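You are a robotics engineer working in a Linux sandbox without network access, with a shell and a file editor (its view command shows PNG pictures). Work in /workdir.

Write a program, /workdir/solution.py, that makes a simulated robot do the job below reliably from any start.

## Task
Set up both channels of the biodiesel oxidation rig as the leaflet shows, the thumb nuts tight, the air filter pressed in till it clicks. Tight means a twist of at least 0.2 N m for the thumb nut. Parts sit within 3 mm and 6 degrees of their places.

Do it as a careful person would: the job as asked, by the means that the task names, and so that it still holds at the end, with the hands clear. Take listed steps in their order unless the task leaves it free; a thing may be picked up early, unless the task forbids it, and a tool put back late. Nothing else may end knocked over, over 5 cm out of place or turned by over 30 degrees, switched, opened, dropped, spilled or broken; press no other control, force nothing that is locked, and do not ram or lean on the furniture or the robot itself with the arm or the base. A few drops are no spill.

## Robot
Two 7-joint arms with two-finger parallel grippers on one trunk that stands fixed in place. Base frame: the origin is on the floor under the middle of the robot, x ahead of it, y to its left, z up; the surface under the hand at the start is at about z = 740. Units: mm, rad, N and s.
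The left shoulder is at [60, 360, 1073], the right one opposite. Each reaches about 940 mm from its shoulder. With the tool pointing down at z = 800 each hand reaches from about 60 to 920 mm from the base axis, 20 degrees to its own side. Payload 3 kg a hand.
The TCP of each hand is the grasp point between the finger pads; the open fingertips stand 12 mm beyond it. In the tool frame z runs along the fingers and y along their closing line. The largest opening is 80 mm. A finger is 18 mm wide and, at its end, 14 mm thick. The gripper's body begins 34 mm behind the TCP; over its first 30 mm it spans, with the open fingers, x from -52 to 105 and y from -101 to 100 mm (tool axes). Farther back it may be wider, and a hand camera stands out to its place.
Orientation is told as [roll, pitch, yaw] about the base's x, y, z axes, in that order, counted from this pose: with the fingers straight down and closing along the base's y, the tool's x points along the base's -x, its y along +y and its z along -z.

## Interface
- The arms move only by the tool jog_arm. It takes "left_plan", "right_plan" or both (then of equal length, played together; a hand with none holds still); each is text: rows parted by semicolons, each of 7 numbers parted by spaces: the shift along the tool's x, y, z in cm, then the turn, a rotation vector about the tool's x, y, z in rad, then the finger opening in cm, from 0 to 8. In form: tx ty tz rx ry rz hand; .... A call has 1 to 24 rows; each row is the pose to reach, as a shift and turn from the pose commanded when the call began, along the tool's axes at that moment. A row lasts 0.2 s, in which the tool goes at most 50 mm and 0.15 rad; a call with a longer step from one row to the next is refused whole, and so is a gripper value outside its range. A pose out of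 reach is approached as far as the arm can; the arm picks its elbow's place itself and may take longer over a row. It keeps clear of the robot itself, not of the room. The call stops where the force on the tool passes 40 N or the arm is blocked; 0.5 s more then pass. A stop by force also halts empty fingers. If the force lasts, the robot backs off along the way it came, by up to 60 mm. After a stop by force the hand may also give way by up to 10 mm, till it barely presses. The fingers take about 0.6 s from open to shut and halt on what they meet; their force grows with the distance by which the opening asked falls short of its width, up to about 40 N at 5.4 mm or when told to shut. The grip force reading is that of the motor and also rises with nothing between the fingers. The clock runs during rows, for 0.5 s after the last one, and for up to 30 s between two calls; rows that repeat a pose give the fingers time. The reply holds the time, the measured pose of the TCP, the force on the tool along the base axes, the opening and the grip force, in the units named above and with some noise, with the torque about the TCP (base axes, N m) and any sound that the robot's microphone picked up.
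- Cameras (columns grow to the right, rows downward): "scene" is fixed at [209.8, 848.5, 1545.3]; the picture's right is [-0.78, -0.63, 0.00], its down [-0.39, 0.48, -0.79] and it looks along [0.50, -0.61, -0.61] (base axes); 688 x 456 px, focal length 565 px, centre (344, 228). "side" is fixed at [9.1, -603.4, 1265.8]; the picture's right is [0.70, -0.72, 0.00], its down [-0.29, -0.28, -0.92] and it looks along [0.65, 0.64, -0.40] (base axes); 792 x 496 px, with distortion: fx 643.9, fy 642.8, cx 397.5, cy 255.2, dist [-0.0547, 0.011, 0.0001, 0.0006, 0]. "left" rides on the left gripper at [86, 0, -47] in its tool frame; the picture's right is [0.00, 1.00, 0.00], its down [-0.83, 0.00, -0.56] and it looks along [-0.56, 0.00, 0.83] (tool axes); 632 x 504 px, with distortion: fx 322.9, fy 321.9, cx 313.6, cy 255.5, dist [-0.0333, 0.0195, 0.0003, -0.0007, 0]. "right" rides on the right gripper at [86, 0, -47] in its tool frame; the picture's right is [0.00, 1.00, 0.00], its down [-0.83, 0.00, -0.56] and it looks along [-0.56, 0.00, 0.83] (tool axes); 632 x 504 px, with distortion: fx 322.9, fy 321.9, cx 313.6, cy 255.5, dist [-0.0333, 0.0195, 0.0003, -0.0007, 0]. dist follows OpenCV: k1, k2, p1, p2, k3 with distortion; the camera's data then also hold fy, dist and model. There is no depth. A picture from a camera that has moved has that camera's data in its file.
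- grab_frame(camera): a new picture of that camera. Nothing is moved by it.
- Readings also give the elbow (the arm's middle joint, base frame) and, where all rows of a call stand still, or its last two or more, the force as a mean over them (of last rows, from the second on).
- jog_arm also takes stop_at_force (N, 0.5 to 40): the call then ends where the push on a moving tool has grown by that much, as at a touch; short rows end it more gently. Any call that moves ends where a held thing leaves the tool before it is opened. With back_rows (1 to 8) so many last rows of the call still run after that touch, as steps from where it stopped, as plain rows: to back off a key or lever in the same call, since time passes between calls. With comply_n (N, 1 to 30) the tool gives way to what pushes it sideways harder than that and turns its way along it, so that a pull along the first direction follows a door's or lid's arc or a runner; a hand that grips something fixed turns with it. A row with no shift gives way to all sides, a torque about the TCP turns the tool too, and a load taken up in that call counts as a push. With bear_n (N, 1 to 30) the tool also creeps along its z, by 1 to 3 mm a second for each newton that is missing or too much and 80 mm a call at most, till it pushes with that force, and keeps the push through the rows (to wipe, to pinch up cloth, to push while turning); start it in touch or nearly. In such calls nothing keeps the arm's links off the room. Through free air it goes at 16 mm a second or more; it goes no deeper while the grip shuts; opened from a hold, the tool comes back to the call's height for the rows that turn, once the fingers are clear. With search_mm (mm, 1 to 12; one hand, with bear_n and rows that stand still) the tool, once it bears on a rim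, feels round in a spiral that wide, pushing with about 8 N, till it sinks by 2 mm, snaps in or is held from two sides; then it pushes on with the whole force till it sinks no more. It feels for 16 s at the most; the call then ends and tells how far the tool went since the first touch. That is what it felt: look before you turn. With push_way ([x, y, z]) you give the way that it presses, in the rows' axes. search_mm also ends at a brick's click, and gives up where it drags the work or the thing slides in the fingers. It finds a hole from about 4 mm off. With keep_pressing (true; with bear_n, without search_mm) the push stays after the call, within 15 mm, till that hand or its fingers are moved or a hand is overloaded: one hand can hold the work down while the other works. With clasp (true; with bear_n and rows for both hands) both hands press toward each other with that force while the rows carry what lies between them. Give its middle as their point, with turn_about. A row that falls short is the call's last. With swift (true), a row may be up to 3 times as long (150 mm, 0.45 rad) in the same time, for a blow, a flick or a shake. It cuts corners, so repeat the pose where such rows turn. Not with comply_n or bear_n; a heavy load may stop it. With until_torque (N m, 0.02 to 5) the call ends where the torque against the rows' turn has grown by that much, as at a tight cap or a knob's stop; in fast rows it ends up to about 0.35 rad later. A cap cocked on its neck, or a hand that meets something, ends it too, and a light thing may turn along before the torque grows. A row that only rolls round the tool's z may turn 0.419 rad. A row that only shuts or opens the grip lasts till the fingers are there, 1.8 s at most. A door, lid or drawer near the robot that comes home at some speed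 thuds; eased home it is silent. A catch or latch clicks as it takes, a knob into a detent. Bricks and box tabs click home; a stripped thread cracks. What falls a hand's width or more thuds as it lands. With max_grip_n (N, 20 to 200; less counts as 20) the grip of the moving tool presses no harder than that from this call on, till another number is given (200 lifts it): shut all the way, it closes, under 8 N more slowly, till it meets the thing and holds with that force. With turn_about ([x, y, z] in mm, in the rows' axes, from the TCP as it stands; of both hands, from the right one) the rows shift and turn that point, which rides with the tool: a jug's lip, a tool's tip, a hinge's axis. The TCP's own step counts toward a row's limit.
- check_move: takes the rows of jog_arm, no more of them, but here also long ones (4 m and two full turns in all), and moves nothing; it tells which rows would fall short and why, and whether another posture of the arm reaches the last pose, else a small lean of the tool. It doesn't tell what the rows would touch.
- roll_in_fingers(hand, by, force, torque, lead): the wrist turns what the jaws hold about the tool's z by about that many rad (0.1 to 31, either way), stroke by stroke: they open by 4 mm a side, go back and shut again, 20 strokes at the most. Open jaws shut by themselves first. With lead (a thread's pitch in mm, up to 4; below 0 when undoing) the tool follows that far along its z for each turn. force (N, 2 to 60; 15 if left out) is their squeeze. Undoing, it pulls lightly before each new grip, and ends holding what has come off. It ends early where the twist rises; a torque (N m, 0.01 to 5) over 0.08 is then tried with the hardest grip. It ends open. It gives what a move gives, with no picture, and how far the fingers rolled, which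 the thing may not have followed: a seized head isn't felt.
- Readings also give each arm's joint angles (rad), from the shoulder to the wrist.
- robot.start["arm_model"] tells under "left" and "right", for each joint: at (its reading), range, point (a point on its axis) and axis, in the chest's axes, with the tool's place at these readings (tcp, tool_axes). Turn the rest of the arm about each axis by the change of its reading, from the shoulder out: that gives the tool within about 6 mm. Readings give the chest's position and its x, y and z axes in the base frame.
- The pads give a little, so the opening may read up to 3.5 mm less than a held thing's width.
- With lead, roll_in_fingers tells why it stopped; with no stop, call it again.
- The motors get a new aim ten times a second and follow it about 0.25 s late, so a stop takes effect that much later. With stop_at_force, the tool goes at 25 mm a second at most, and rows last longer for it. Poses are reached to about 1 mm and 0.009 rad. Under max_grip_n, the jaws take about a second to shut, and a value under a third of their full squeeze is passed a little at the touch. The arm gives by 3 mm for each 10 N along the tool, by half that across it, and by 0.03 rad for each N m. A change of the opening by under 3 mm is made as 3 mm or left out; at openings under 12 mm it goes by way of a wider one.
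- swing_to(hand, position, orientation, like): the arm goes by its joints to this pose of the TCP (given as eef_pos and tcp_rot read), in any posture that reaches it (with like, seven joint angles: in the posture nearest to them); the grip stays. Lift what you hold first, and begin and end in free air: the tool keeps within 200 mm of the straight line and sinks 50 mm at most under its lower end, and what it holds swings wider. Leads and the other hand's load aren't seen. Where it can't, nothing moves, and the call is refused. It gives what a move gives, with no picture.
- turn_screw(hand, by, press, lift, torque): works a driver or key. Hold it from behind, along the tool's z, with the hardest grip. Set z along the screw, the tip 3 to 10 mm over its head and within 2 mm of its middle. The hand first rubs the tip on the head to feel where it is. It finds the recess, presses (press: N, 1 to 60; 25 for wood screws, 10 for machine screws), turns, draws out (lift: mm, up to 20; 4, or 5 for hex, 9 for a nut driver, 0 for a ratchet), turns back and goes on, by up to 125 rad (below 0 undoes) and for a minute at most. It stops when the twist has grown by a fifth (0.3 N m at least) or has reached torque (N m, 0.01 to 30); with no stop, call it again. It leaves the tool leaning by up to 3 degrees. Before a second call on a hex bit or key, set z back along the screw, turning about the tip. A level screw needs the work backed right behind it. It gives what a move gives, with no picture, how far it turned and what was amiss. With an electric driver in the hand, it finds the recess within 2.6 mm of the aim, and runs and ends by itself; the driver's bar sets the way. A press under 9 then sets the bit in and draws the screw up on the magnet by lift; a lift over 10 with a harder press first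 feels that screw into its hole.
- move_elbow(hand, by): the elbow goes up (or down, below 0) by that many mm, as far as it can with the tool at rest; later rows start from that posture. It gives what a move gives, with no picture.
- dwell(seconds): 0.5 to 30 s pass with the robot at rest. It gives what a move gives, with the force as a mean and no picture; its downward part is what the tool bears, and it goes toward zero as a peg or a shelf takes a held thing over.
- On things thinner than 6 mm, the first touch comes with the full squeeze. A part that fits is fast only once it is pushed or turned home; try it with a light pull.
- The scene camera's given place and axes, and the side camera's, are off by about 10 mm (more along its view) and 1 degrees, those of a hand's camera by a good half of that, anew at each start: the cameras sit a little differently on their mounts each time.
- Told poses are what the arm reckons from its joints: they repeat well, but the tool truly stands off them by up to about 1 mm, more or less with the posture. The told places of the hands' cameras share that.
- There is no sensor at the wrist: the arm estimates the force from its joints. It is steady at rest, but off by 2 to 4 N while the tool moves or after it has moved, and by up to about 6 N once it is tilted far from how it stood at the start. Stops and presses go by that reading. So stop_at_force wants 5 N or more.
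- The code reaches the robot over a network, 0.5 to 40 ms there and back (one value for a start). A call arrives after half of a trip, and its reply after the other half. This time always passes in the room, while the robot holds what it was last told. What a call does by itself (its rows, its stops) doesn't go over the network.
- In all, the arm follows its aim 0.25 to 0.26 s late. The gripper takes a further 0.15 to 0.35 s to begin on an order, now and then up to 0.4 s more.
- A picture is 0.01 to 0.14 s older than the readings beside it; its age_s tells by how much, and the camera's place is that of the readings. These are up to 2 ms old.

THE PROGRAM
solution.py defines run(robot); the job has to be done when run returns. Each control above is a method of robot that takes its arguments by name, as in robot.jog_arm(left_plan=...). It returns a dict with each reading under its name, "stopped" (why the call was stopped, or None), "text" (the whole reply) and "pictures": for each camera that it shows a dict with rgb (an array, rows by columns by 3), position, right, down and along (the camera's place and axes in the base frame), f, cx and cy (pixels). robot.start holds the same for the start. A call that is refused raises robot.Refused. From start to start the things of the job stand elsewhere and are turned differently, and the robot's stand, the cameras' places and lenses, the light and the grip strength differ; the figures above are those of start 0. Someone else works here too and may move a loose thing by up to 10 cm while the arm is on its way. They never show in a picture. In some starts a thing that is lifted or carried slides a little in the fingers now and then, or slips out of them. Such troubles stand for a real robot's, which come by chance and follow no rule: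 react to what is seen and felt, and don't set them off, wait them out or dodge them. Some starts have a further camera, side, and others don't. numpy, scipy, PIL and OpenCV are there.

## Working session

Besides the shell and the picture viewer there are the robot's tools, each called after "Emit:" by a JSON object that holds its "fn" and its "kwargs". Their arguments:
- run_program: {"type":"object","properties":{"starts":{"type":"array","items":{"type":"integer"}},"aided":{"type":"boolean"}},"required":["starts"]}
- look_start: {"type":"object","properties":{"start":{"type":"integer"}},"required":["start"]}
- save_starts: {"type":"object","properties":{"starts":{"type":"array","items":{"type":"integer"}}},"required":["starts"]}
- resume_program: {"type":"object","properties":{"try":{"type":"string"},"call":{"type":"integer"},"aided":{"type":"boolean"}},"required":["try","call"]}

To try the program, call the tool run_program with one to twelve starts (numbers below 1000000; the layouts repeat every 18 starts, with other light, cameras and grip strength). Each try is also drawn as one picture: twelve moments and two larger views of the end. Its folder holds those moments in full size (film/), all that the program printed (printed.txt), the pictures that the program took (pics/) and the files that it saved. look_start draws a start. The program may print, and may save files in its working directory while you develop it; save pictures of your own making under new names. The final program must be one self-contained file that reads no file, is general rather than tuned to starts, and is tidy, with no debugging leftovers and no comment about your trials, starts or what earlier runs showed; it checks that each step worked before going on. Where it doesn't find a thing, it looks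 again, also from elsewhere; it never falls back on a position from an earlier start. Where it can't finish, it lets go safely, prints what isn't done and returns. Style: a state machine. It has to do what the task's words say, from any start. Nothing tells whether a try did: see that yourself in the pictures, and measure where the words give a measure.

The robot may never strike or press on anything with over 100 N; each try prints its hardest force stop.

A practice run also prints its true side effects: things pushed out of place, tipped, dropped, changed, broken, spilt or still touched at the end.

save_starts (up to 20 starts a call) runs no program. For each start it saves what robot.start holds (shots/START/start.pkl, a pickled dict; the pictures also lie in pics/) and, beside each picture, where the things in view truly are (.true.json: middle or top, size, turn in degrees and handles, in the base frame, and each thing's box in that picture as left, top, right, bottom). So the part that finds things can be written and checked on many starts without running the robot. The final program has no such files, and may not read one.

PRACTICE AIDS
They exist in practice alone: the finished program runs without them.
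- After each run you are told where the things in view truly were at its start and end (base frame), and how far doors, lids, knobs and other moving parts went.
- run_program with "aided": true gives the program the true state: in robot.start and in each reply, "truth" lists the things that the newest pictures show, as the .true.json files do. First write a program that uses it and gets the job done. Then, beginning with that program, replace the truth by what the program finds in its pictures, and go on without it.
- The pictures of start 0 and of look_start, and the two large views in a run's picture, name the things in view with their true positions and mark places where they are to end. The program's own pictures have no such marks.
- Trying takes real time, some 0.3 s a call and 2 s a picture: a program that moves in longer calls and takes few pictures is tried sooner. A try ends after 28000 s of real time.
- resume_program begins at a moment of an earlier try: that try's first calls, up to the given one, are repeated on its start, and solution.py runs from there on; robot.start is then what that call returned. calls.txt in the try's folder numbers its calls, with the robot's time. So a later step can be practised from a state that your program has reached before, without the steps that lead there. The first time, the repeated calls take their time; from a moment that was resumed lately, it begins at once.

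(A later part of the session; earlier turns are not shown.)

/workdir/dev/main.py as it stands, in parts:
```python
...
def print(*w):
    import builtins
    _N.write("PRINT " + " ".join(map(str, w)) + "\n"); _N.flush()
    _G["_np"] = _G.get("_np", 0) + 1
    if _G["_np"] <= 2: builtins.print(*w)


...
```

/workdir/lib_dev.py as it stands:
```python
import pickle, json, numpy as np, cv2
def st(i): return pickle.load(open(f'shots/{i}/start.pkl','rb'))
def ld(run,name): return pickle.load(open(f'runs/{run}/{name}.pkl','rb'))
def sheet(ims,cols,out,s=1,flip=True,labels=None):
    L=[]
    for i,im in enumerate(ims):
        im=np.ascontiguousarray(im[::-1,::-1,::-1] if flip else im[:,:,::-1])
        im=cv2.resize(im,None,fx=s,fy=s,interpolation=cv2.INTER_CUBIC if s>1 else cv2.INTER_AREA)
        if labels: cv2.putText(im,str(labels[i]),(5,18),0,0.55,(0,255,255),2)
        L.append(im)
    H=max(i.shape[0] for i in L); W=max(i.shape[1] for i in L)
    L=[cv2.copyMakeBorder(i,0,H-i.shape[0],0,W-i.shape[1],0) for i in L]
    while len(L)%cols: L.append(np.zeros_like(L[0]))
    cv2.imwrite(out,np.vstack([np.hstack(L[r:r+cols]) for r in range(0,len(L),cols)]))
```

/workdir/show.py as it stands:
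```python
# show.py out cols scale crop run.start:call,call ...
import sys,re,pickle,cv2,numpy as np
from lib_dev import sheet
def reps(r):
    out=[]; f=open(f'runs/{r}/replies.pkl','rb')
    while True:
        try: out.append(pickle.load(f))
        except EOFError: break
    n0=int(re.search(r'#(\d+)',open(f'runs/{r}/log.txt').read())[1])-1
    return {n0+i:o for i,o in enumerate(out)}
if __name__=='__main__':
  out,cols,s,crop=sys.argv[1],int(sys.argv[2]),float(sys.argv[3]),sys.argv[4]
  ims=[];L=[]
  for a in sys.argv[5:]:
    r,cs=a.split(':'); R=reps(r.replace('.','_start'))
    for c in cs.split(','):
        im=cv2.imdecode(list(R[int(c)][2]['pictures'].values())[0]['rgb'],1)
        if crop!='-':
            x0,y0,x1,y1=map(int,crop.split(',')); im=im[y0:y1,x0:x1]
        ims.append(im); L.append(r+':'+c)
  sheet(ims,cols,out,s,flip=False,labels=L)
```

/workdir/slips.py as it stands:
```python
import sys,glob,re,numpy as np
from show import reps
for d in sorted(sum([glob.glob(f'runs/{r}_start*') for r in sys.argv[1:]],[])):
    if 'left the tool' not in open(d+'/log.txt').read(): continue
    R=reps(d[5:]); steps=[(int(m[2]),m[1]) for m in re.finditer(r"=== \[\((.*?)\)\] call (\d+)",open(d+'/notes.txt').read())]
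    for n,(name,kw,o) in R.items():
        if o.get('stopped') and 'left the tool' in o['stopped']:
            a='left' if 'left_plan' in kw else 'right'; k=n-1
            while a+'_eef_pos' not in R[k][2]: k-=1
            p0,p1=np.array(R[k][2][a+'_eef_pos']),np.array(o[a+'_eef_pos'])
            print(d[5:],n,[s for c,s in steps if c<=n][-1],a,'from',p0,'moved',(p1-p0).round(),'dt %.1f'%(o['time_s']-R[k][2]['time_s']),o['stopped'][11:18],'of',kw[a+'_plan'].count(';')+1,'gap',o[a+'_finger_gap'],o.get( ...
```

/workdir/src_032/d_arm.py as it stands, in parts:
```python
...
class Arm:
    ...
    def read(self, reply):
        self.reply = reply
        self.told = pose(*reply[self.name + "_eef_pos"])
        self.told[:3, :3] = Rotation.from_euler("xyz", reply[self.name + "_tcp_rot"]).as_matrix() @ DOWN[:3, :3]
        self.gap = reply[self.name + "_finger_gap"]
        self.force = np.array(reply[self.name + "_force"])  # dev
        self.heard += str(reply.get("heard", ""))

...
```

View /workdir/v/a.png

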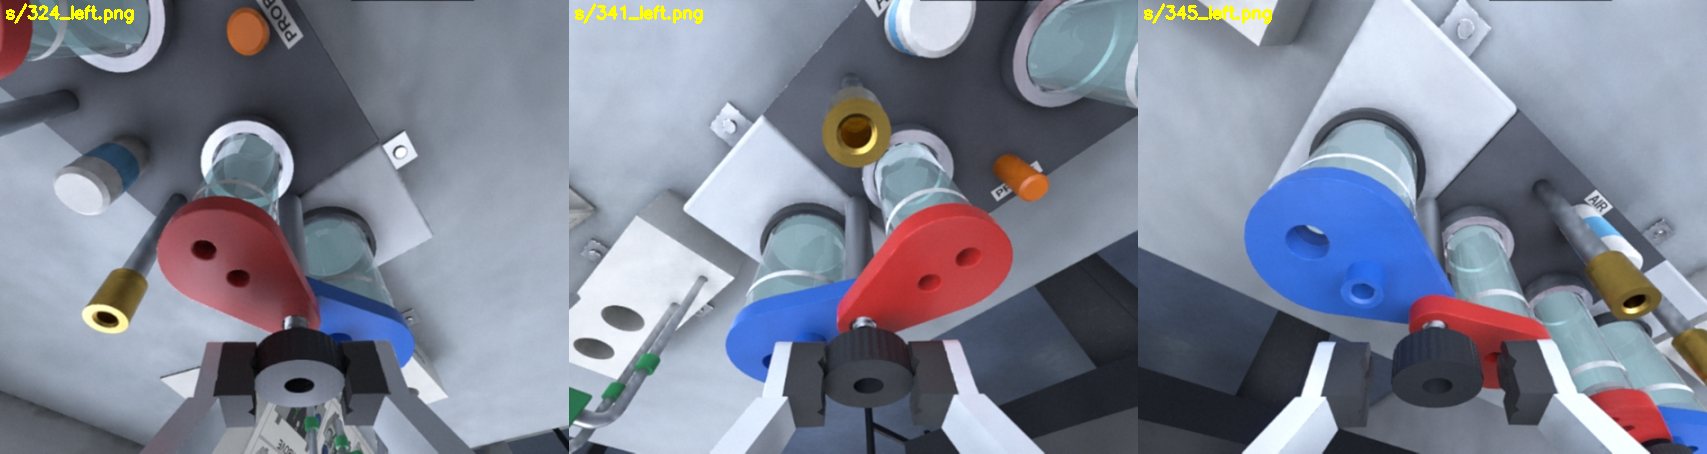

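```bash
cd /workdir && head -5 runs/035_start118/printed.txt; python3 slips.py 011 015 026 031; grep -c "search_mm" runs/031*/log.txt runs/026*/log.txt
```

```text
dwell 649.6 [725.6, 128.1, 907.0] [0.0, -0.005, -1.482] [0.4, -0.8, -1.1] [0.25, -1.04, -1.35] [0.18, -0.11, -0.01] 25.0 34.1 None None None None
bear 650.9 [725.3, 127.5, 904.5] [0.002, -0.009, -1.482] [0.6, -0.1, 4.2] [-0.18, -0.32, 2.65] [-0.02, -0.04, 0.17] 25.0 33.4 None None None None
back 653.8 [725.0, 126.8, 904.3] [-0.003, -0.003, 0.913] [-0.1, -1.0, 5.1] None [-0.04, -0.02, 0.05] 25.0 33.4 None None None None
fwd 655.6 [724.5, 127.1, 904.1] [-0.002, -0.002, -0.281] [-2.9, -0.1, 6.1] None [0.08, 0.1, -0.01] 25.0 33.8 None None None None
pull 657.1 [724.6, 127.2, 904.1] [-0.002, 0.0, -0.281] [-0.2, -2.3, -2.9] None [0.08, 0.01, -0.01] 25.0 33.6 None None None None
015_start10 98 'tube', -1 left from [775.5 346.3 858.3] moved [ 0.  1. 98.] dt 1.4 row 4 ( of 21 gap 0.0 None
026_start101 297 'electrode', 1 left from [ 758.4 -161.   823.7] moved [ -1.   1. 123.] dt 1.7 row 4 ( of 21 gap 0.0 None
026_start102 111 'tube', 1 left from [776.5 407.7 857.4] moved [ -0.   0. 107.] dt 1.4 row 4 ( of 21 gap 0.0 None
031_start108 240 'nut', -1 right from [573.2  50.7 755.5] moved [ 13.  -7. 158.] dt 2.3 row 7 ( of 14 gap 0.0 thud
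031_start114 217 'head', -1 right from [556.  -42.9 756.6] moved [ 80.  25. 166.] dt 2.5 row 9 ( of 15 gap 9.9 thud
runs/031_start103/log.txt:6
runs/031_start108/log.txt:2
runs/031_start109/log.txt:3
runs/031_start110/log.txt:5
runs/031_start111/log.txt:4
runs/031_start112/log.txt:2
runs/031_start113/log.txt:4
runs/031_start114/log.txt:5
runs/026_start100/log.txt:7
runs/026_start101/log.txt:6
runs/026_start102/log.txt:6
runs/026_start103/log.txt:3
runs/026_start104/log.txt:7
runs/026_start105/log.txt:4
runs/026_start106/log.txt:3
runs/026_start107/log.txt:9
```

```bash
cd /workdir && cat > srch.py <<'E'
import sys,glob,re,numpy as np
from show import reps
for d in sorted(sum([glob.glob(f'runs/{r}_start*') for r in sys.argv[1:]],[])):
    R=reps(d[5:]); steps=[(int(m[2]),m[1]) for m in re.finditer(r"=== \[\((.*?)\)\] call (\d+)",open(d+'/notes.txt').read())]
    for n,(name,kw,o) in R.items():
        if 'search_mm' in kw:
            a='left' if 'left_plan' in kw else 'right'; k=n-1
            while a+'_eef_pos' not in R[k][2]: k-=1
            p0,p1=np.array(R[k][2][a+'_eef_pos']),np.array(o[a+'_eef_pos'])
            print(d[5:],n,[s for c,s in steps if c<=n][-1],a,'from',p0,'moved',(p1-p0).round(1),'dt %.1f'%(o['time_s']-R[k][2]['time_s']),o['text'].split('\n')[-1][:150])
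E
python3 srch.py 015 026 031
```

```text
015_start1 185 'head', 1 left from [725.1  91.8 886.6] moved [-2.  -0.8 -4.7] dt 10.3 stopped in row 2 (left hand): it sank and bears again, or is held from two sides; the commanded pose is now the measured one
015_start1 259 'lance', -1 left from [749.9  15.3 929.4] moved [-1.8  0.1 -9.5] dt 5.6 stopped in row 2 (left hand): it sank and bears again, or is held from two sides; the commanded pose is now the measured one
015_start1 275 'lance', 1 left from [749.1  85.4 930.6] moved [ -0.3  -0.2 -11.4] dt 3.7 stopped in row 2 (left hand): it sank and bears again, or is held from two sides; the commanded pose is now the measured one
015_start1 306 'electrode', -1 right from [726.  -76.  948.5] moved [ -1.3  -1.1 -55.5] dt 8.0 stopped in row 2 (right hand): it sank and bears again, or is held from two sides; the commanded pose is now the measured one
015_start10 185 'cover', 1 left from [725.6 167.1 879.1] moved [-1.8 -0.1 -4.2] dt 11.3 stopped in row 2 (left hand): it sank and bears again, or is held from two sides; the commanded pose is now the measured one
015_start10 212 'head', 1 left from [724.7  92.  886.8] moved [ 1.4 -0.2 -0.2] dt 4.8 stopped in row 2 (left hand): it sank and bears again, or is held from two sides; the commanded pose is now the measured one
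015_start10 244 'head', 1 left from [724.9  91.7 889.6] moved [-1.9 -0.3 -6.7] dt 9.9 stopped in row 2 (left hand): it sank and bears again, or is held from two sides; the commanded pose is now the measured one
015_start10 271 'head', -1 right from [726.1   8.8 886.8] moved [ 0.7  0.3 -0.2] dt 4.5 stopped in row 2 (right hand): it sank and bears again, or is held from two sides; the commanded pose is now the measured one
015_start10 347 'lance', -1 left from [750.2  14.4 930.1] moved [-1.5  0.  -9.9] dt 6.1 stopped in row 2 (left hand): it sank and bears again, or is held from two sides; the commanded pose is now the measured one
015_start10 363 'lance', 1 left from [749.4  84.4 931.9] moved [ -0.3   0.6 -11.8] dt 6.6 stopped in row 2 (left hand): it sank and bears again, or is held from two sides; the commanded pose is now the measured one
015_start10 407 'bridge', 1 right from [725.4 127.7 930.5] moved [ -0.2  -0.6 -11.3] dt 18.0 chest axes: [[1.0, 0.0, 0.0003], [0.0, 1.0, -0.0002], [-0.0003, 0.0002, 1.0]]
015_start14 183 'head', 1 left from [725.4  91.7 888. ] moved [ 0.8 -0.4  0. ] dt 5.1 stopped in row 2 (left hand): it sank and bears again, or is held from two sides; the commanded pose is now the measured one
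015_start14 209 'head', -1 right from [725.3   7.7 886.2] moved [1.  0.5 0.3] dt 5.0 stopped in row 2 (right hand): it sank and bears again, or is held from two sides; the commanded pose is now the measured one
015_start14 339 'bridge', 1 right from [724.2 126.4 929.6] moved [  1.1  -0.3 -11.2] dt 8.6 stopped in row 2 (right hand): it sank and bears again, or is held from two sides; the commanded pose is now the measured one
015_start15 156 'cover', -1 right from [725.6 -66.9 876.6] moved [-0.8 -0.3 -3.3] dt 4.9 stopped in row 2 (right hand): it sank and bears again, or is held from two sides; the commanded pose is now the measured one
015_start15 173 'cover', 1 left from [725.9 167.3 878.5] moved [ 0.8 -0.2 -4.7] dt 9.0 stopped in row 2 (left hand): it sank and bears again, or is held from two sides; the commanded pose is now the measured one
015_start15 190 'head', 1 left from [725.5  92.2 890.3] moved [-0.4  0.6 -3.7] dt 7.4 stopped in row 2 (left hand): it sank and bears again, or is held from two sides; the commanded pose is now the measured one
015_start15 193 'head', 1 left from [724.8  92.8 886.7] moved [-0.9 -1.2 -4. ] dt 11.4 stopped in row 2 (left hand): it sank and bears again, or is held from two sides; the commanded pose is now the measured one
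015_start15 220 'head', -1 right from [725.7   7.7 886.1] moved [ 0.4  0.4 -0.3] dt 4.4 stopped in row 2 (right hand): it sank and bears again, or is held from two sides; the commanded pose is now the measured one
015_start15 338 'bridge', -1 right from [725.1 -28.1 930.6] moved [ -0.1   0.  -12. ] dt 3.9 stopped in row 2 (right hand): it sank and bears again, or is held from two sides; the commanded pose is now the measured one
026_start100 197 'head', 1 left from [725.3  92.6 886.5] moved [ 0.6  0.  -0.2] dt 4.8 stopped in row 2 (left hand): it sank and bears again, or is held from two sides; the commanded pose is now the measured one
026_start100 207 'head', 1 left from [725.2  92.8 885.6] moved [-0.2 -0.4 -3.1] dt 11.1 stopped in row 2 (left hand): it sank and bears again, or is held from two sides; the commanded pose is now the measured one
026_start100 234 'head', -1 right from [725.5   8.  887.1] moved [ 0.9 -0.2  0.1] dt 5.1 stopped in row 2 (right hand): it sank and bears again, or is held from two sides; the commanded pose is now the measured one
026_start100 244 'head', -1 right from [725.2   8.6 885.7] moved [ 1.  -0.1 -0.2] dt 4.5 stopped in row 2 (right hand): it sank and bears again, or is held from two sides; the commanded pose is now the measured one
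026_start100 247 'head', -1 right from [725.6   8.5 885.8] moved [-2.   0.  -2.5] dt 10.1 stopped in row 2 (right hand): it sank and bears again, or is held from two sides; the commanded pose is now the measured one
026_start100 319 'lance', -1 left from [749.9  14.7 930. ] moved [ -0.4   0.2 -10.9] dt 3.2 stopped in row 2 (left hand): it sank and bears again, or is held from two sides; the commanded pose is now the measured one
026_start100 392 'bridge', -1 right from [725.4 -27.7 930. ] moved [ -1.5  -1.2 -10.9] dt 6.5 stopped in row 2 (right hand): it sank and bears again, or is held from two sides; the commanded pose is now the measured one
026_start101 158 'cover', -1 right from [725.4 -67.5 878.8] moved [-0.3  0.2 -4.1] dt 7.2 stopped in row 2 (right hand): it sank and bears again, or is held from two sides; the commanded pose is now the measured one
026_start101 175 'cover', 1 left from [725.3 166.  885.2] moved [ 0.  -1.6 -3. ] dt 7.7 stopped in row 2 (left hand): it sank and bears again, or is held from two sides; the commanded pose is now the measured one
026_start101 183 'cover', 1 left from [725.3 164.3 879.5] moved [-0.2 -0.3 -5. ] dt 8.9 stopped in row 2 (left hand): it sank and bears again, or is held from two sides; the commanded pose is now the measured one
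026_start101 200 'head', 1 left from [725.4  91.1 886.9] moved [ 1.  -0.5 -4.6] dt 9.5 stopped in row 2 (left hand): it sank and bears again, or is held from two sides; the commanded pose is now the measured one
026_start101 269 'lance', -1 left from [751.1  14.  930.8] moved [ -1.5   1.9 -11.2] dt 18.0 chest axes: [[1.0, 0.0, 0.0002], [0.0, 1.0, 0.0002], [-0.0002, -0.0002, 1.0]]
026_start101 285 'lance', 1 left from [751.6  84.1 931.6] moved [ -1.3   0.5 -11.2] dt 3.1 stopped in row 2 (left hand): it sank and bears again, or is held from two sides; the commanded pose is now the measured one
026_start102 208 'head', 1 left from [725.7  92.5 887. ] moved [-1.5  0.  -4.2] dt 9.5 stopped in row 2 (left hand): it sank and bears again, or is held from two sides; the commanded pose is now the measured one
026_start102 235 'head', -1 right from [725.5   9.6 886.9] moved [-1.9  0.8 -0.2] dt 17.5 chest axes: [[1.0, 0.0, 0.0006], [0.0, 1.0, 0.0002], [-0.0006, -0.0002, 1.0]]
026_start102 289 'lance', -1 left from [750.1  15.5 930.5] moved [  0.1  -0.3 -10.8] dt 3.1 stopped in row 2 (left hand): it sank and bears again, or is held from two sides; the commanded pose is now the measured one
026_start102 305 'lance', 1 left from [749.9  85.2 929.8] moved [ -1.1   0.9 -10.5] dt 18.5 chest axes: [[1.0, 0.0, 0.0003], [0.0, 1.0, 0.0], [-0.0003, 0.0, 1.0]]
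026_start102 336 'electrode', -1 right from [726.1 -74.2 948. ] moved [ -0.4  -0.2 -56. ] dt 5.9 stopped in row 2 (right hand): it sank and bears again, or is held from two sides; the commanded pose is now the measured one
026_start102 368 'bridge', -1 right from [725.4 -26.7 929.8] moved [ -0.2   0.2 -11.6] dt 3.6 stopped in row 2 (right hand): it sank and bears again, or is held from two sides; the commanded pose is now the measured one
026_start103 39 'filter', 0 right from [776.3  50.5 857.4] moved [-0.9 -0.2 -6.9] dt 4.3 stopped in row 2 (right hand): it sank and bears again, or is held from two sides; the commanded pose is now the measured one
026_start103 158 'cover', -1 right from [725.9 -65.7 884.2] moved [-1.2  0.3 -1.2] dt 5.8 stopped in row 2 (right hand): it sank and bears again, or is held from two sides; the commanded pose is now the measured one
026_start103 166 'cover', -1 right from [725.7 -63.5 885.3] moved [ 0.2  0.5 -2.3] dt 10.2 stopped in row 2 (right hand): it sank and bears again, or is held from two sides; the commanded pose is now the measured one
026_start104 157 'cover', -1 right from [724.9 -66.  878.4] moved [ 0.7 -0.6 -4.3] dt 7.8 stopped in row 2 (right hand): it sank and bears again, or is held from two sides; the commanded pose is now the measured one
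026_start104 174 'cover', 1 left from [725.8 167.8 878.5] moved [ 0.3  0.4 -4.6] dt 8.5 stopped in row 2 (left hand): it sank and bears again, or is held from two sides; the commanded pose is now the measured one
026_start104 191 'head', 1 left from [725.6  92.4 890. ] moved [ 1.1  1.2 -3.6] dt 7.3 stopped in row 2 (left hand): it sank and bears again, or is held from two sides; the commanded pose is now the measured one
026_start104 218 'head', -1 right from [725.6   8.3 889.8] moved [ 0.2 -1.  -6.9] dt 8.5 stopped in row 2 (right hand): it sank and bears again, or is held from two sides; the commanded pose is now the measured one
026_start104 281 'lance', -1 left from [750.4  15.3 929.7] moved [ -0.1  -0.5 -10.7] dt 3.8 stopped in row 2 (left hand): it sank and bears again, or is held from two sides; the commanded pose is now the measured one
026_start104 297 'lance', 1 left from [750.9  85.4 930.2] moved [ -1.9   2.  -11. ] dt 17.9 chest axes: [[1.0, 0.0, 0.0001], [0.0, 1.0, 0.0003], [-0.0001, -0.0003, 1.0]]
026_start104 357 'bridge', -1 right from [726.2 -27.  930.5] moved [ -0.3  -1.  -12.2] dt 3.5 stopped in row 2 (right hand): it sank and bears again, or is held from two sides; the commanded pose is now the measured one
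026_start105 171 'cover', 1 left from [725.3 167.1 878.9] moved [ 0.7  0.8 -4.4] dt 7.5 stopped in row 2 (left hand): it sank and bears again, or is held from two sides; the commanded pose is now the measured one
026_start105 188 'head', 1 left from [725.1  92.6 887.6] moved [-0.5 -0.1 -4. ] dt 10.3 stopped in row 2 (left hand): it sank and bears again, or is held from two sides; the commanded pose is now the measured one
026_start105 334 'electrode', -1 right from [725.4 -75.2 948.1] moved [  0.3  -0.9 -55.8] dt 5.1 stopped in row 2 (right hand): it sank and bears again, or is held from two sides; the commanded pose is now the measured one
026_start105 350 'bridge', 1 right from [725.  127.9 930.4] moved [ -0.5   0.1 -11.8] dt 3.6 stopped in row 2 (right hand): it sank and bears again, or is held from two sides; the commanded pose is now the measured one
026_start106 196 'head', 1 left from [724.9  90.9 886.6] moved [ 0.3  0.8 -3.8] dt 9.2 stopped in row 2 (left hand): it sank and bears again, or is held from two sides; the commanded pose is now the measured one
026_start106 265 'lance', -1 left from [750.7  14.1 930.5] moved [ -0.5  -0.1 -11. ] dt 3.3 stopped in row 2 (left hand): it sank and bears again, or is held from two sides; the commanded pose is now the measured one
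026_start106 281 'lance', 1 left from [750.   84.5 931. ] moved [ -0.9   0.2 -10.9] dt 6.5 stopped in row 2 (left hand): it sank and bears again, or is held from two sides; the commanded pose is now the measured one
026_start107 75 'sleeve', -1 right from [725.7   8.4 851.8] moved [ -0.5  -0.6 -41.9] dt 7.6 stopped in row 2 (right hand): it sank and bears again, or is held from two sides; the commanded pose is now the measured one
026_start107 160 'cover', -1 right from [725.8 -66.8 878.7] moved [-1.3  0.  -1.1] dt 9.0 stopped in row 2 (right hand): it sank and bears again, or is held from two sides; the commanded pose is now the measured one
026_start107 170 'cover', -1 right from [725.8 -66.7 877.7] moved [ 0.2 -0.3 -2.3] dt 5.4 stopped in row 2 (right hand): it sank and bears again, or is held from two sides; the commanded pose is now the measured one
026_start107 211 'head', 1 left from [725.7  90.6 886.7] moved [-1.3  0.4  0.1] dt 5.0 stopped in row 2 (left hand): it sank and bears again, or is held from two sides; the commanded pose is now the measured one
026_start107 227 'head', -1 right from [725.3   8.8 887.2] moved [ 0.7 -0.8 -4.4] dt 8.2 stopped in row 2 (right hand): it sank and bears again, or is held from two sides; the commanded pose is now the measured one
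026_start107 283 'lance', -1 left from [750.4  13.9 931.3] moved [ -0.4   1.1 -11.4] dt 7.9 stopped in row 2 (left hand): it sank and bears again, or is held from two sides; the commanded pose is now the measured one
026_start107 299 'lance', 1 left from [750.1  84.4 930.7] moved [ -0.1   0.1 -11.1] dt 2.8 stopped in row 2 (left hand): it sank and bears again, or is held from two sides; the commanded pose is now the measured one
026_start107 330 'electrode', -1 right from [726.5 -76.1 947.7] moved [  0.   -0.4 -55.6] dt 4.7 stopped in row 2 (right hand): it sank and bears again, or is held from two sides; the commanded pose is now the measured one
026_start107 346 'bridge', 1 right from [726.2 127.4 930.6] moved [ -0.6  -0.5 -12.2] dt 4.1 stopped in row 2 (right hand): it sank and bears again, or is held from two sides; the commanded pose is now the measured one
031_start103 157 'cover', -1 right from [725.  -67.1 878.8] moved [-0.3 -0.1 -4.2] dt 8.7 stopped in row 2 (right hand): it sank and bears again, or is held from two sides; the commanded pose is now the measured one
031_start103 175 'cover', 1 left from [724.5 167.3 876.4] moved [-0.5  0.4 -3.2] dt 17.5 chest axes: [[1.0, 0.0, 0.0], [0.0, 1.0, 0.0], [0.0, 0.0, 1.0]]
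031_start103 192 'head', 1 left from [725.2  92.5 887.4] moved [-2.  -0.4 -4.2] dt 10.8 stopped in row 2 (left hand): it sank and bears again, or is held from two sides; the commanded pose is now the measured one
031_start103 226 'head', -1 right from [724.5   8.1 887.6] moved [-0.7 -1.2 -3.9] dt 8.5 stopped in row 2 (right hand): it sank and bears again, or is held from two sides; the commanded pose is now the measured one
031_start103 294 'lance', 1 left from [749.6  85.6 930.4] moved [  0.1   0.  -10.9] dt 4.2 stopped in row 2 (left hand): it sank and bears again, or is held from two sides; the commanded pose is now the measured one
031_start103 354 'bridge', -1 right from [725.4 -27.2 930.9] moved [ -1.9  -0.8 -11.3] dt 5.8 stopped in row 2 (right hand): it sank and bears again, or is held from two sides; the commanded pose is now the measured one
031_start108 229 'head', -1 right from [724.8   7.2 889.1] moved [ 1.2 -0.1 -6.7] dt 8.1 stopped in row 2 (right hand): it sank and bears again, or is held from two sides; the commanded pose is now the measured one
031_start108 302 'lance', -1 left from [750.6  15.6 930.8] moved [ -0.4  -0.3 -11. ] dt 3.6 stopped in row 2 (left hand): it sank and bears again, or is held from two sides; the commanded pose is now the measured one
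031_start109 159 'cover', -1 right from [725.3 -67.4 879.9] moved [ 0.9  1.5 -4.2] dt 14.6 stopped in row 2 (right hand): it sank and bears again, or is held from two sides; the commanded pose is now the measured one
031_start109 191 'head', 1 left from [724.7  91.4 887.1] moved [ 0.8  0.1 -3.8] dt 10.2 stopped in row 2 (left hand): it sank and bears again, or is held from two sides; the commanded pose is now the measured one
031_start109 219 'head', -1 right from [724.1   6.5 886.6] moved [-0.2 -1.  -4.1] dt 8.6 stopped in row 2 (right hand): it sank and bears again, or is held from two sides; the commanded pose is now the measured one
031_start110 158 'cover', -1 right from [724.2 -67.3 876.6] moved [ 0.9  0.4 -3.2] dt 5.3 stopped in row 2 (right hand): it sank and bears again, or is held from two sides; the commanded pose is now the measured one
031_start110 176 'cover', 1 left from [725.4 166.1 878.8] moved [-1.   0.8 -4. ] dt 9.3 stopped in row 2 (left hand): it sank and bears again, or is held from two sides; the commanded pose is now the measured one
031_start110 209 'head', -1 right from [723.9   8.6 886.1] moved [-1.4 -0.3 -4.1] dt 8.7 stopped in row 2 (right hand): it sank and bears again, or is held from two sides; the commanded pose is now the measured one
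031_start110 277 'lance', 1 left from [749.9  84.4 929.5] moved [ -0.6   1.7 -10.8] dt 17.9 chest axes: [[1.0, 0.0, 0.0004], [0.0, 1.0, 0.0], [-0.0004, 0.0, 1.0]]
031_start110 337 'bridge', -1 right from [724.3 -26.8 929.4] moved [ -1.2  -0.5 -10.8] dt 5.9 stopped in row 2 (right hand): it sank and bears again, or is held from two sides; the commanded pose is now the measured one
031_start111 168 'cover', -1 right from [724.9 -67.5 878.4] moved [-1.3 -0.2 -4.2] dt 12.4 stopped in row 2 (right hand): it sank and bears again, or is held from two sides; the commanded pose is now the measured one
031_start111 227 'head', -1 right from [724.3   7.5 886.1] moved [ 1.6  0.6 -4. ] dt 9.7 stopped in row 2 (right hand): it sank and bears again, or is held from two sides; the commanded pose is now the measured one
031_start111 283 'lance', -1 left from [750.1  15.4 930.4] moved [ -0.2   0.3 -11.1] dt 6.0 stopped in row 2 (left hand): it sank and bears again, or is held from two sides; the commanded pose is now the measured one
031_start111 340 'bridge', 1 right from [724.8 126.  930.2] moved [ -0.5   0.4 -11.2] dt 3.3 stopped in row 2 (right hand): it sank and bears again, or is held from two sides; the commanded pose is now the measured one
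031_start112 199 'head', 1 left from [726.3  91.6 886.2] moved [ 1.   0.1 -3.6] dt 5.4 stopped in row 2 (left hand): it sank and bears again, or is held from two sides; the commanded pose is now the measured one
031_start112 269 'lance', -1 left from [751.   15.1 930.1] moved [ -0.3   0.2 -10.9] dt 18.0 chest axes: [[1.0, 0.0, 0.0004], [0.0, 1.0, -0.0001], [-0.0004, 0.0001, 1.0]]
031_start113 175 'cover', 1 left from [725.  166.2 878. ] moved [ 1.2  0.7 -3.6] dt 9.3 stopped in row 2 (left hand): it sank and bears again, or is held from two sides; the commanded pose is now the measured one
031_start113 192 'head', 1 left from [725.3  91.4 887.1] moved [ 0.9 -0.4 -4.1] dt 16.7 stopped in row 2 (left hand): it sank and bears again, or is held from two sides; the commanded pose is now the measured one
031_start113 262 'lance', -1 left from [750.   14.4 930.8] moved [ -0.6   1.8 -10.6] dt 18.0 chest axes: [[1.0, 0.0, 0.0003], [0.0, 1.0, 0.0001], [-0.0003, -0.0001, 1.0]]
031_start113 278 'lance', 1 left from [750.9  84.8 931.4] moved [ -1.    0.5 -11.3] dt 2.9 stopped in row 2 (left hand): it sank and bears again, or is held from two sides; the commanded pose is now the measured one
031_start114 75 'sleeve', -1 right from [725.3   8.5 851.6] moved [ -0.5  -0.5 -41.8] dt 7.5 stopped in row 2 (right hand): it sank and bears again, or is held from two sides; the commanded pose is now the measured one
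031_start114 177 'cover', 1 left from [725.3 167.9 878.4] moved [-0.3 -0.5 -4.1] dt 6.5 stopped in row 2 (left hand): it sank and bears again, or is held from two sides; the commanded pose is now the measured one
031_start114 205 'head', 1 left from [725.3  91.4 890.1] moved [ 0.5  1.1 -7.1] dt 7.5 stopped in row 2 (left hand): it sank and bears again, or is held from two sides; the commanded pose is now the measured one
031_start114 237 'head', -1 right from [724.7   8.9 886.5] moved [-0.2 -1.  -3.8] dt 8.5 stopped in row 2 (right hand): it sank and bears again, or is held from two sides; the commanded pose is now the measured one
031_start114 292 'lance', -1 left from [750.4  14.5 930.9] moved [ -0.8   0.7 -10.9] dt 3.0 stopped in row 2 (left hand): it sank and bears again, or is held from two sides; the commanded pose is now the measured one
```

```bash
cd /workdir && cat dev/main.py; cat dev/topple2.py; cat dev/nonuts.py; ls dev; cat ed.py; cat off.py; cat nt.sh; grep -n "def insert" -A62 src/f_job.py
```

```text
import io, base64, traceback
np.set_printoptions(precision=2, suppress=True, linewidth=220)
_G = globals(); _N = None; _R = None


class _P(pickle.Pickler):
    def persistent_id(self, o):
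        if isinstance(o, Recorder): return ("robot",)
        if isinstance(o, type) and _G.get(o.__name__) is o: return ("class", o.__name__)
        if isinstance(o, Shape):
            for k, v in SHAPES.items():
                if v is o: return ("shape", k)
        if isinstance(o, Kind):
            for k, v in KINDS.items():
                if v is o: return ("kind", k)
        if isinstance(o, View): return ("none",)
        if isinstance(o, dict) and "pictures" in o and o["pictures"]: return ("none",)


class _U(pickle.Unpickler):
    def persistent_load(self, p):
        return {"robot": lambda: _R, "class": lambda: _G[p[1]], "shape": lambda: SHAPES[p[1]], "kind": lambda: KINDS[p[1]], "none": lambda: None}[p[0]]()


def note(*w):
    if w[0] == "STATE":
        job = w[2]
        b = io.BytesIO(); _P(b, 4).dump(job)
        with open("states.pkl", "ab") as f: pickle.dump((_R.n, w[1], b.getvalue()), f)
        if w[1] == "choose":
            _N.write("=== %s call %d t=%.0f\n" % (job.todo[:1], _R.n, _R.t)); _N.flush()
            if job.todo and (job.todo[0] == DEV_STOP): job.todo = []
            return
        w = ("--", w[1])
    _N.write("%4d " % _R.n + " ".join("%.2f" % x if isinstance(x, float) else str(x) for x in w).replace("np.float64", "").replace("array", "") + "\n"); _N.flush()


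def print(*w):
    import builtins
    _N.write("PRINT " + " ".join(map(str, w)) + "\n"); _N.flush()
    _G["_np"] = _G.get("_np", 0) + 1
    if _G["_np"] <= 2: builtins.print(*w)


def run(robot):
    global _N, _R
    _R = Recorder(robot); _N = open("notes.txt", "w")
    try:
        if DEV_RESUME:
            n, state, blob = DEV_RESUME[min(DEV_RESUME, key=lambda t: abs(t - robot.start["time_s"]))]
            _R.n = n
            job = _U(io.BytesIO(base64.b64decode(blob))).load()
            for k, v in vars(Job(_Blank(robot))).items():
                if not hasattr(job, k): setattr(job, k, v)
            job.run(getattr(job, state))
        else:
            Job(_R).run()
    except Exception:
        _N.write(traceback.format_exc()); _N.flush(); print(traceback.format_exc()[-600:])


class _Blank:
    def __init__(self, robot):
        p = dict(position=[0, 0, 0], right=[1, 0, 0], down=[0, 1, 0], along=[0, 0, 1])
        self.start = dict(robot.start, pictures=dict(left=p, right=p), arm_model={n: dict(point=[[0, 0, 0]]) for n in ("left", "right")})
        for n in ("left", "right"):
            for k, v in (("_eef_pos", [0, 0, 0]), ("_tcp_rot", [0, 0, 0]), ("_finger_gap", 0), ("_force", [0, 0, 0]), ("_grasp_force", 0)): self.start.setdefault(n + k, v)
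        self.start.setdefault("chest position", [0, 0, 0])

_choose = Job.choose
def choose(self):
    while self.todo and self.todo[0] in SKIP:
        p = Part("nut", self.bench.seat(*self.todo[0])); p.step = self.todo.pop(0); self.bench.parts.append(p)
        self.bench.parts.remove(max(self.bench.free("nut"), key=lambda q: q.T[1, 3] * p.step[1])) if 0 else None
    return _choose(self)
Job.choose = choose
_carry = Job.carry; _DONE = set(); _rng = None
def carry(self):
    global _rng
    if _rng is None: _rng = np.random.default_rng(int(abs(self.bench.rig.T[0, 3]) * 1000))
    step, arm, part = self.todo[0], self.arm, self.part
    if step in _DONE or self.setbacks > 1: return _carry(self)
    _DONE.add(step)
    if part.name in FLIP and part.name not in _DONE and (_rng.random() < 0.5 or sum(s[0] == part.name for s in self.todo) == 1 or part.name == "nut"):
        _DONE.add(part.name); other = self.arms[-arm.side]
        meeting = apply(self.bench.rig.T, (-150, 0, 245)) * (1, 0, 1)
        self.travel(arm, tool_pose(meeting, -arm.side * np.pi / 2, -np.pi / 2)); self.see_held()
        _, z, w = FALLEN[part.name][1][0]; T = arm.tool @ self.held
        y = arm.tool[:3, 0]; R = np.eye(4); opts = []
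        for s in (1, -1):
            R = np.eye(4); R[:3, :3] = np.c_[np.cross(s * y, T[:3, 2]), s * y, T[:3, 2]]; R[:3, 3] = apply(T, (0, 0, z))
            opts.append((abs(other.winding(R) - other.easy_heading(R)), s, R))
        take = min(opts)[2]; other.local = other.frame; other.opening = w + 12
        other.move(take @ pose(z=-80)); other.move(take @ pose(z=-20)); other.move(take, step=5, stop_at_force=8); other.grip(0)
        note("FLIP", part.name, other.gap)
        arm.load = None; arm.grip(self.hold.width + 14); arm.move(arm.goal @ pose(z=-90), step=20); self.held = None; self.rest(arm)
        self.arm = other; self.held = inv(take) @ T; pts = obstacles(self.bench.scene(part))
        for k in range(999):
            spot = np.array([_rng.uniform(570, 660), other.side * _rng.uniform(120, 400), BENCH])
            if np.linalg.norm(pts[:, :2] - spot[:2], axis=1).min() > 62 - k / 50:
                tool = tool_pose(spot, other.azimuth(spot) - 0.7 * other.side + _rng.uniform(-2, 2))
                tool = raised(tool, BENCH + 3 - apply(tool @ self.held, part.shape.skin)[:, 2].min())
                if clearance(pts, tool, hand_boxes(w + 12)) > 8: break
        self.travel(other, raised(tool, 20)); other.move(tool, step=4, stop_at_force=8); other.grip(w + 12); other.move(raised(tool, 90))
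        raise Slipped
    if _rng.random() > CHANCE: return _carry(self)
    start = arm.goal; h = _rng.uniform(15, 85)
    note("DROP", part.name, h)
    arm.move(raised(start, h) @ turn(*_rng.normal(0, 0.12 if part.name in LOOSE and h > 25 else 0.01, 2)), step=35); start = arm.goal; arm.load = None
    arm.opening = min(self.hold.width + 12, 80)
    arm.play([raised(start, 8 * k) for k in range(1, 8)])
    raise Slipped
Job.carry = carry

_choose = Job.choose
def choose(self):
    while self.todo and self.todo[0][0] == "nut":
        p = Part("nut", self.bench.seat(*self.todo[0])); p.step = self.todo.pop(0); self.bench.parts.append(p)
    return _choose(self)
Job.choose = choose
drops.py
hand.py
main.py
nonuts.py
rec.py
survey.py
topple.py
topple2.py
x1.py
x2.py
x3.py
def sub(f,a,b,n=1):
    f='src/'+{'a':'a_vision','b':'b_shapes','c':'c_finding','d':'d_arm','e':'e_planning','f':'f_job'}[f]+'.py' if len(f)==1 else f
    s=open(f).read(); assert s.count(a)>=1,(f,a); assert n==0 or s.count(a)==1,('many',f,a); open(f,'w').write(s.replace(a,b))
def between(f,a,b,new):
    """replace from marker a up to (not including) marker b"""
    f='src/'+{'a':'a_vision','b':'b_shapes','c':'c_finding','d':'d_arm','e':'e_planning','f':'f_job'}[f]+'.py' if len(f)==1 else f
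    s=open(f).read(); i=s.index(a); j=s.index(b,i+1) if b else len(s); open(f,'w').write(s[:i]+new+s[j:])
# offline helpers
import pickle, json, time, sys, re, numpy as np, cv2, glob
from lib_dev import sheet, st
for f in sorted(glob.glob('src/[a-z]_*.py')): exec(compile(open(f).read(),f,'exec'))
np.set_printoptions(precision=2,suppress=True,linewidth=200)
def replies(run):
    out=[]; f=open(f'runs/{run}/replies.pkl','rb')
    while True:
        try: n,kw,o=pickle.load(f)
        except EOFError: break
        for p in o['pictures'].values(): p['rgb']=cv2.imdecode(p['rgb'],1)
        out.append((n,kw,o))
    return out
class Fake:
    def __init__(s,start): s.start=start
def draw(v,bodies,scene,s=2,crop=None):
    im=cv2.resize(v.rgb,None,fx=s,fy=s,interpolation=cv2.INTER_CUBIC); U=[np.zeros((0,2))]
    for b in bodies:
        i,_,px,_=v.edges_of(b,scene); U.append(px)
        for u in px: cv2.circle(im,tuple(int(x) for x in (u+.5)*s*16-8),14 if s<3 else 20,(255,0,255),-1,cv2.LINE_AA,4)
    U=np.vstack(U)
    if crop and len(U):
        lo=np.maximum((U.min(0)-crop)*s,0).astype(int); hi=((U.max(0)+crop)*s).astype(int); im=im[lo[1]:hi[1],lo[0]:hi[0]]
    return im
#!/bin/bash
# nt.sh run.start [from-pattern] : compact notes
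f=runs/${1/./_start}/notes.txt
sed -n "/${2:-=== }/,\$p" $f | grep -v -e PRINT -e ' -- ' ${3:+-e "$3"} | sed -e 's/  */ /g' -e 's/\[ /[/g' -e 's/ \]/]/g' -e 's/(\(0\.[0-9][0-9]\)[0-9]*)/\1/' -e 's/-0\. /0 /g;s/ 0\. / 0 /g' | cut -c1-220
691:    def insert(self):
692-        """Lower the part into its seat, and feel for the way wherever it catches."""
693-        arm, part, kind, aside = self.arm, self.part, self.part.kind, np.zeros(2)
694-        enough = kind.entries[0] + 1 if part.name == "nut" else kind.short + SEATED
695-        for nudge in (2, -2, 4, -4, 0):
696-            self.lower(pose(*aside) @ self.home())
697-            if not -3 < self.off_seat()[2] < enough:
698-                self.see_held()
699-            left, held = self.off_seat()[2], self.held
700-            if left < enough or self.has_swung():
701-                break
702-            if left > 100:    # a leg that long would swing in the fingers if it were dragged
703-                aside = apply(pose(yaw=heading(arm.tool) + 0.8 * self.setbacks), (nudge, 0, 0))[:2]
704-                arm.move(raised(arm.goal, 4), raised(pose(*aside) @ self.home(), kind.entries[0] + 4))
705-                continue
706-            arm.play([arm.goal] * 2, bear_n=10, search_mm=min(4 + self.setbacks, 7), push_way=list(-arm.tool[2, :3]))
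707-            note("searched", self.off_seat(), arm.force, arm.reply["stopped"])
708-            if self.off_seat()[2] > max(enough, 5):
709-                self.see_held()
710-            if self.off_seat()[2] > max(left - 1.5, enough) or lean_of(inv(held) @ self.held) > 0.05:
711-                break
712-            aside = self.off_seat()[:2]
713-        if -3 < self.off_seat()[2] < max(enough, 5):
714-            return self.tighten if part.name == "nut" else self.release
715-        arm.move(raised(arm.goal, kind.entries[0] + 12 - self.off_seat()[2]), step=10)
716-        return self.retry(self.put_back if self.has_swung() or self.setbacks % 4 == 3 else self.carry)
717-
718-    def tighten(self):
719-        """Run the nut down its stud till the twist is reached."""
720-        arm, tight, height = self.arm, False, self.off_seat()[2]
721-        arm.load = None
722-        while not tight and height > -9:
723-            arm.read(self.robot.roll_in_fingers(hand=arm.name, by=16, force=15, torque=NUT_TORQUE, lead=THREAD_PITCH))
724-            arm.resync()
725-            tight = "rose to the torque" in arm.reply["text"]
726-            height -= max(arm.reply["fingers rolled"], 4) * THREAD_PITCH / (2 * np.pi)
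727-            note("rolled", arm.reply["fingers rolled"], tight, height, self.off_seat(), arm.heard[-20:])
728-            arm.opening, self.hold.put = self.hold.width + TAKE, arm.tool
729-            arm.move(raised(self.home(), max(height, 0)))
730-        self.let_go(TAKE)
731-        return self.check if tight else self.miss
732-
733-    def release(self):
734-        """Leave the part in its seat."""
735-        self.let_go(LET_GO)
736-        return self.press if self.part.name == "filter" else self.check
737-
738-    def press(self):
739-        """Push the filter in with the shut fingertips till it clicks."""
740-        part, points = self.part, obstacles(self.bench.scene(self.part))
741-        part.T = self.bench.seat(*self.todo[0])
742-        top = apply(part.T, (0, 0, part.shape.hi[2] + 12))
743-        options = [(arm, tool_pose(top, yaw)) for arm in self.arms.values() for yaw in np.arange(-3.1, 3.1, 0.05)]
744-        arm, tool = max(options, key=lambda option: rate(*option, 60, hand_boxes(0), points))
745-        self.use(arm)
746-        self.travel(arm, raised(tool, 40), 0.0)
747-        height = self.height_in_seat()
748-        if height is None or height > 9:
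749-            return self.miss
750-        arm.heard = ""
751-        arm.move(raised(tool, 14))
752-        arm.move(raised(tool, -3), step=1.5, stop_at_force=6)
753-        note("touched", (arm.tool - tool)[:3, 3], arm.force, arm.heard)
```

```bash
cd /workdir && grep -n "def seek_fallen" -B22 -A26 src/c_finding.py; grep -n "def lying" -A42 src/f_job.py; grep -n "def search" -A22 src/f_job.py; grep -n "def recover" -A12 src/f_job.py; grep -n "def draw_out" -A12 src/f_job.py; cat tidy.py
```

```text
108-    frame = room_axes(body, pivot)
109-    body.T = pose(*shift) @ body.T
110-    (share,), (seen,) = fit([view], [body], [Unknown([body], spread, frame)], scene, (3, 2.5, 2, 2, 1.5))
111-    note("refit", share, seen, shift)
112-    return share if seen > 25 else 0.0
113-
114-
115-def resting_turns(shape, up):
116-    """Poses on a level at height 0, all round the vertical, in which this direction of the shape points up."""
117-    R = np.eye(4)
118-    R[:3, :3] = Rotation.align_vectors([UP], [unit(np.array(up, float))])[0].as_matrix()
119-    R = R @ pose(*-(shape.spots.mean(0) if shape.colour else shape.middle))
120-    reach = np.linalg.norm(apply(R, shape.skin)[:, :2], axis=1).max()
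121-    yaws = np.linspace(0, 2 * np.pi, int(np.clip(0.8 * reach, 24, 60)), endpoint=False)
122-    return [pose(z=-apply(R, shape.skin)[:, 2].min(), yaw=yaw) @ R for yaw in yaws]
123-
124-
125-def room_axes(body, point):
126-    """The room's axes at this point, in the body's frame."""
127-    return inv(body.T) @ pose(*point)
128-
129-
130:def seek_fallen(views, shape, scene, places, ups, allowed):
131-    """Bodies of this shape that lie with one of these directions up, with their fits' shares."""
132-    def is_fair(body):
133-        return allowed(body) and sum(len(view.edges_of(body, scene)[0]) for view in views) > 160
134-
135-    step = 5 if shape.radius > 25 else 3
136-    guessed = [guess for up in ups
137-               for guess in guesses(views, shape, scene, places, resting_turns(shape, up), grid(28, 4), step)]
138-    tried, found = [], []
139-    for _, T in sorted(guessed, key=lambda guess: -guess[0])[:1500]:
140-        body = Body(shape, T)
141-        if len(tried) >= 50 or is_among(T, tried, 0.3) or not is_fair(body):
142-            continue
143-        tried.append(T)
144-        free = Unknown([body], (4, 4, 1.5, 0.06, 0.06, 0.15), room_axes(body, body.middle))
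145-        (share,), _ = fit(views, [body], [free], scene, (1.8 * step, 1.4 * step, step, 3, 2, 1.5))
146-        if colour_match(views, body, scene)[0] > 0.3 and is_fair(body):
147-            found.append((share, body))
148-    return found
149-
150-
151-def evidence(views, body, scene):
152-    """How strongly the views speak for a body: the more of it they show, the more its fit counts."""
153-    (share,), (seen,) = fit(views, [body], [], scene, (1.5,))
154-    return (share - 0.2) * np.sqrt(seen) * min(0.4 + colour_match(views, body, scene)[0], 1)
165:    def lying(self, name, views, places, ups):
166-        """Fits of parts that lie on the bench or on a rack."""
167-        tops = [apply(rack.T, (0, y, z)) for rack in self.racks
168-                for y in (-80, -27, 27, 80) for z in (RACK_TOP, RACK_TOP - 8)]
169-        return seek_fallen(views, SHAPES[name], self.scene(), places + shown_twice(views, tops), ups, self.is_vacant)
170-
171-    def add_standing(self, name, looks, count, margin=0.0):
172-        """Add up to count parts that stand on the bench; looks are pairs of views and the places that they show."""
173-        found = [pair for views, places in looks for pair in self.standing(name, views, places, count)]
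174-        for share, body in sorted(found, key=lambda pair: -pair[0]):
175-            part = Part(name, body.T)
176-            note("standing", name, share, untwist(body.T), count and share > part.least_share + margin and self.is_vacant(part)) if share > part.least_share - 0.1 else None
177-            if count and share > part.least_share + margin and self.is_vacant(part):
178-                self.parts.append(part)
179-                count -= 1
180-
181-    def add_missing(self, name, views, spot, step, closely):
182-        """Add a part near the spot in its likeliest pose: standing, in a hole, lying or, if sought closely, leaning."""
183-        least, places = Part(name, np.eye(4)).least_share, shown_twice(views, places_round(spot, 180))
184-        found = self.standing(name, views, places) if name in LOOSE else []
185-        slots = [slot for kind, slot in self.slots if kind == name and self.is_empty(name, slot)]
186-        found += [pair for slot in slots for pair in self.in_hole(name, views, slot)]
187-        if name == step[0] and self.is_empty(name, self.seat(*step)):
188-            found += self.in_hole(name, views, self.seat(*step), KINDS[name].entries[-1])
189-        found += self.lying(name, views, places, FALLEN[name][0])
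190-        if all(share < least + 0.2 for share, _ in found):
191-            found += [pair for slot in slots if not SHAPES[name].clear for pair in self.caught(name, views, slot)]
192-            found += self.lying(name, views, places, leanings(name)) if closely else []
193-        for share, body in sorted(found, key=lambda pair: -pair[0])[:3]:  # dev
194-            note("  try", name, share, evidence(views, body, self.scene()), body.middle, lean_of(body.T))
195-        bodies = [body for share, body in found if share > least - 0.03]
196-        if bodies:
197-            self.parts.append(Part(name, max(bodies, key=lambda body: evidence(views, body, self.scene())).T))
198-            note("found", name, self.parts[-1].middle, lean_of(self.parts[-1].T))
199-
200-    def locate(self, part, view):
201-        """Find a part again near its known place. Returns whether it is there."""
202-        body = Body(part.shape, part.T)
203-        spread = (3, 3, 0.5, 0.04, 0.04, 0.1) if part.askew else spread_of(part.name, part.T[2, 3] > BENCH + 1)
204-        share = refit(view, body, self.scene(part), grid(6, 1.5), spread, part.middle if part.askew else part.T[:3, 3])
205-        note("located", share, untwist(inv(part.T) @ body.T) * [1, 1, 1, 1e3, 1e3, 1e3])
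206-        if share > part.least_share:
207-            part.T = body.T
400:    def search(self):
401-        """Look at one place after another till no part is missing."""
402-        bench, step = self.bench, self.todo[0]
403-        spots = [apply(bench.rig.T, (x, y, 20)) for x in (-120, 40) for y in range(-525, 526, 150)]
404-        spots.sort(key=lambda spot: np.linalg.norm(spot - self.spot))
405-        for spot in [self.spot] + spots[:4] + [self.spot] + spots[4:]:
406-            if not bench.missing():
407-                break
408-            views = self.views_of(spot)
409-            note("search", bench.missing(), spot, len(views))
410-            bench.find_racks(views, places_round(spot, 120))
411-            bench.strike_gone(views, 0.8)
412-            for name in bench.missing():
413-                bench.add_missing(name, views, spot, step, spot is self.spot)
414-        return self.choose if bench.free(step[0]) else self.finish
415-
416-    def miss(self):
417-        """The part is not where it should be."""
418-        self.spot = self.part.middle
419-        if self.part in self.bench.parts:
420-            self.bench.parts.remove(self.part)
421-        return self.retry(self.search)
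422-
798:    def recover(self):
799-        """The part has slipped out of the fingers."""
800-        self.part.T = self.arm.tool @ self.held
801-        self.part.T[2, 3] = min(self.part.T[2, 3], BENCH + 30)
802-        self.held = None
803-        for arm in self.arms.values():
804-            arm.load = None
805-        return self.miss
806-
807-    def back_off(self):
808-        """The arm has met something."""
809-        self.arm.play([raised(self.arm.goal, height) for height in (10, 25, 45)])
810-        if self.held is not None:
542:    def draw_out(self):
543-        """Pull a leaning part along its axis, as it may be caught in a hole."""
544-        arm, part = self.arm, self.part
545-        self.origin = self.bench.berth(part, arm)
546-        if arm.move(pose(*40 * part.T[:3, 2]) @ arm.goal, step=5, stop_at_force=30):
547-            note("stuck", arm.force)
548-            self.let_go(TAKE)
549-            return self.miss
550-        return self.carry
551-
552-    def present(self):
553-        """Hold a fallen part out to the other hand, its top first."""
554-        meeting = apply(self.bench.rig.T, (-150, 0, 245)) * (1, 0, 1)
#!/usr/bin/env python3
"""src -> final.py without the development lines"""
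import ast, glob, re
src=''.join(open(f).read() for f in sorted(glob.glob('src/[a-f]_*.py')))
L=src.split('\n'); drop=set()
def is_note(n):
    if not isinstance(n,ast.Expr): return False
    v=n.value.body if isinstance(n.value,ast.IfExp) else n.value
    return isinstance(v,ast.Call) and getattr(v.func,'id','')=='note'
for n in ast.walk(ast.parse(src)):
    if isinstance(n,ast.stmt):
        if is_note(n) or L[n.lineno-1].endswith('# dev'): drop|=set(range(n.lineno,n.end_lineno+1))
        if isinstance(n,ast.FunctionDef) and n.name=='note': drop|=set(range(n.lineno,n.end_lineno+3))
out='\n'.join(l for i,l in enumerate(L,1) if i not in drop and not re.fullmatch(r'\s*(shares, seen|stopped) = \\',l))
a='''    def run(self, state=None):
        state = state or self.find_rig
'''
assert a in out
out=open('head.txt').read()+out.replace(a,'''    def run(self):
        state = self.find_rig
''')+'''

def run(robot):
    Job(robot).run()
'''
tree=ast.parse(out); open('final.py','w').write(out)
# unused things
used={n.id for n in ast.walk(tree) if isinstance(n,ast.Name) and isinstance(n.ctx,ast.Load)}|{n.attr for n in ast.walk(tree) if isinstance(n,ast.Attribute) and isinstance(n.ctx,ast.Load)}
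for n in ast.walk(tree):
    if isinstance(n,(ast.FunctionDef,ast.ClassDef)) and n.name not in used and not n.name.startswith('__'): print('unused def',n.name)
    if isinstance(n,ast.Attribute) and isinstance(n.ctx,ast.Store) and n.attr not in used: print('unused attr',n.attr)
    if isinstance(n,ast.alias) and (n.asname or n.name) not in used: print('unused import',n.name)
    if isinstance(n,ast.FunctionDef):
        loads={m.id for m in ast.walk(n) if isinstance(m,ast.Name) and isinstance(m.ctx,ast.Load)}
        for v in {m.id for m in ast.walk(n) if isinstance(m,ast.Name) and isinstance(m.ctx,ast.Store)}|{m.arg for m in n.args.args}:
            if v not in loads and v not in('_','self'): print('unused local',n.name,v)
for n in tree.body:
    if isinstance(n,ast.Assign):
        for m in ast.walk(n.targets[0]):
            if isinstance(m,ast.Name) and m.id not in used: print('unused const',m.id)
print(len(out.split('\n')),'lines; long:',[(i,len(l)) for i,l in enumerate(out.split('\n'),1) if len(l)>125]); assert 'note' not in out and 'dev' not in out
```

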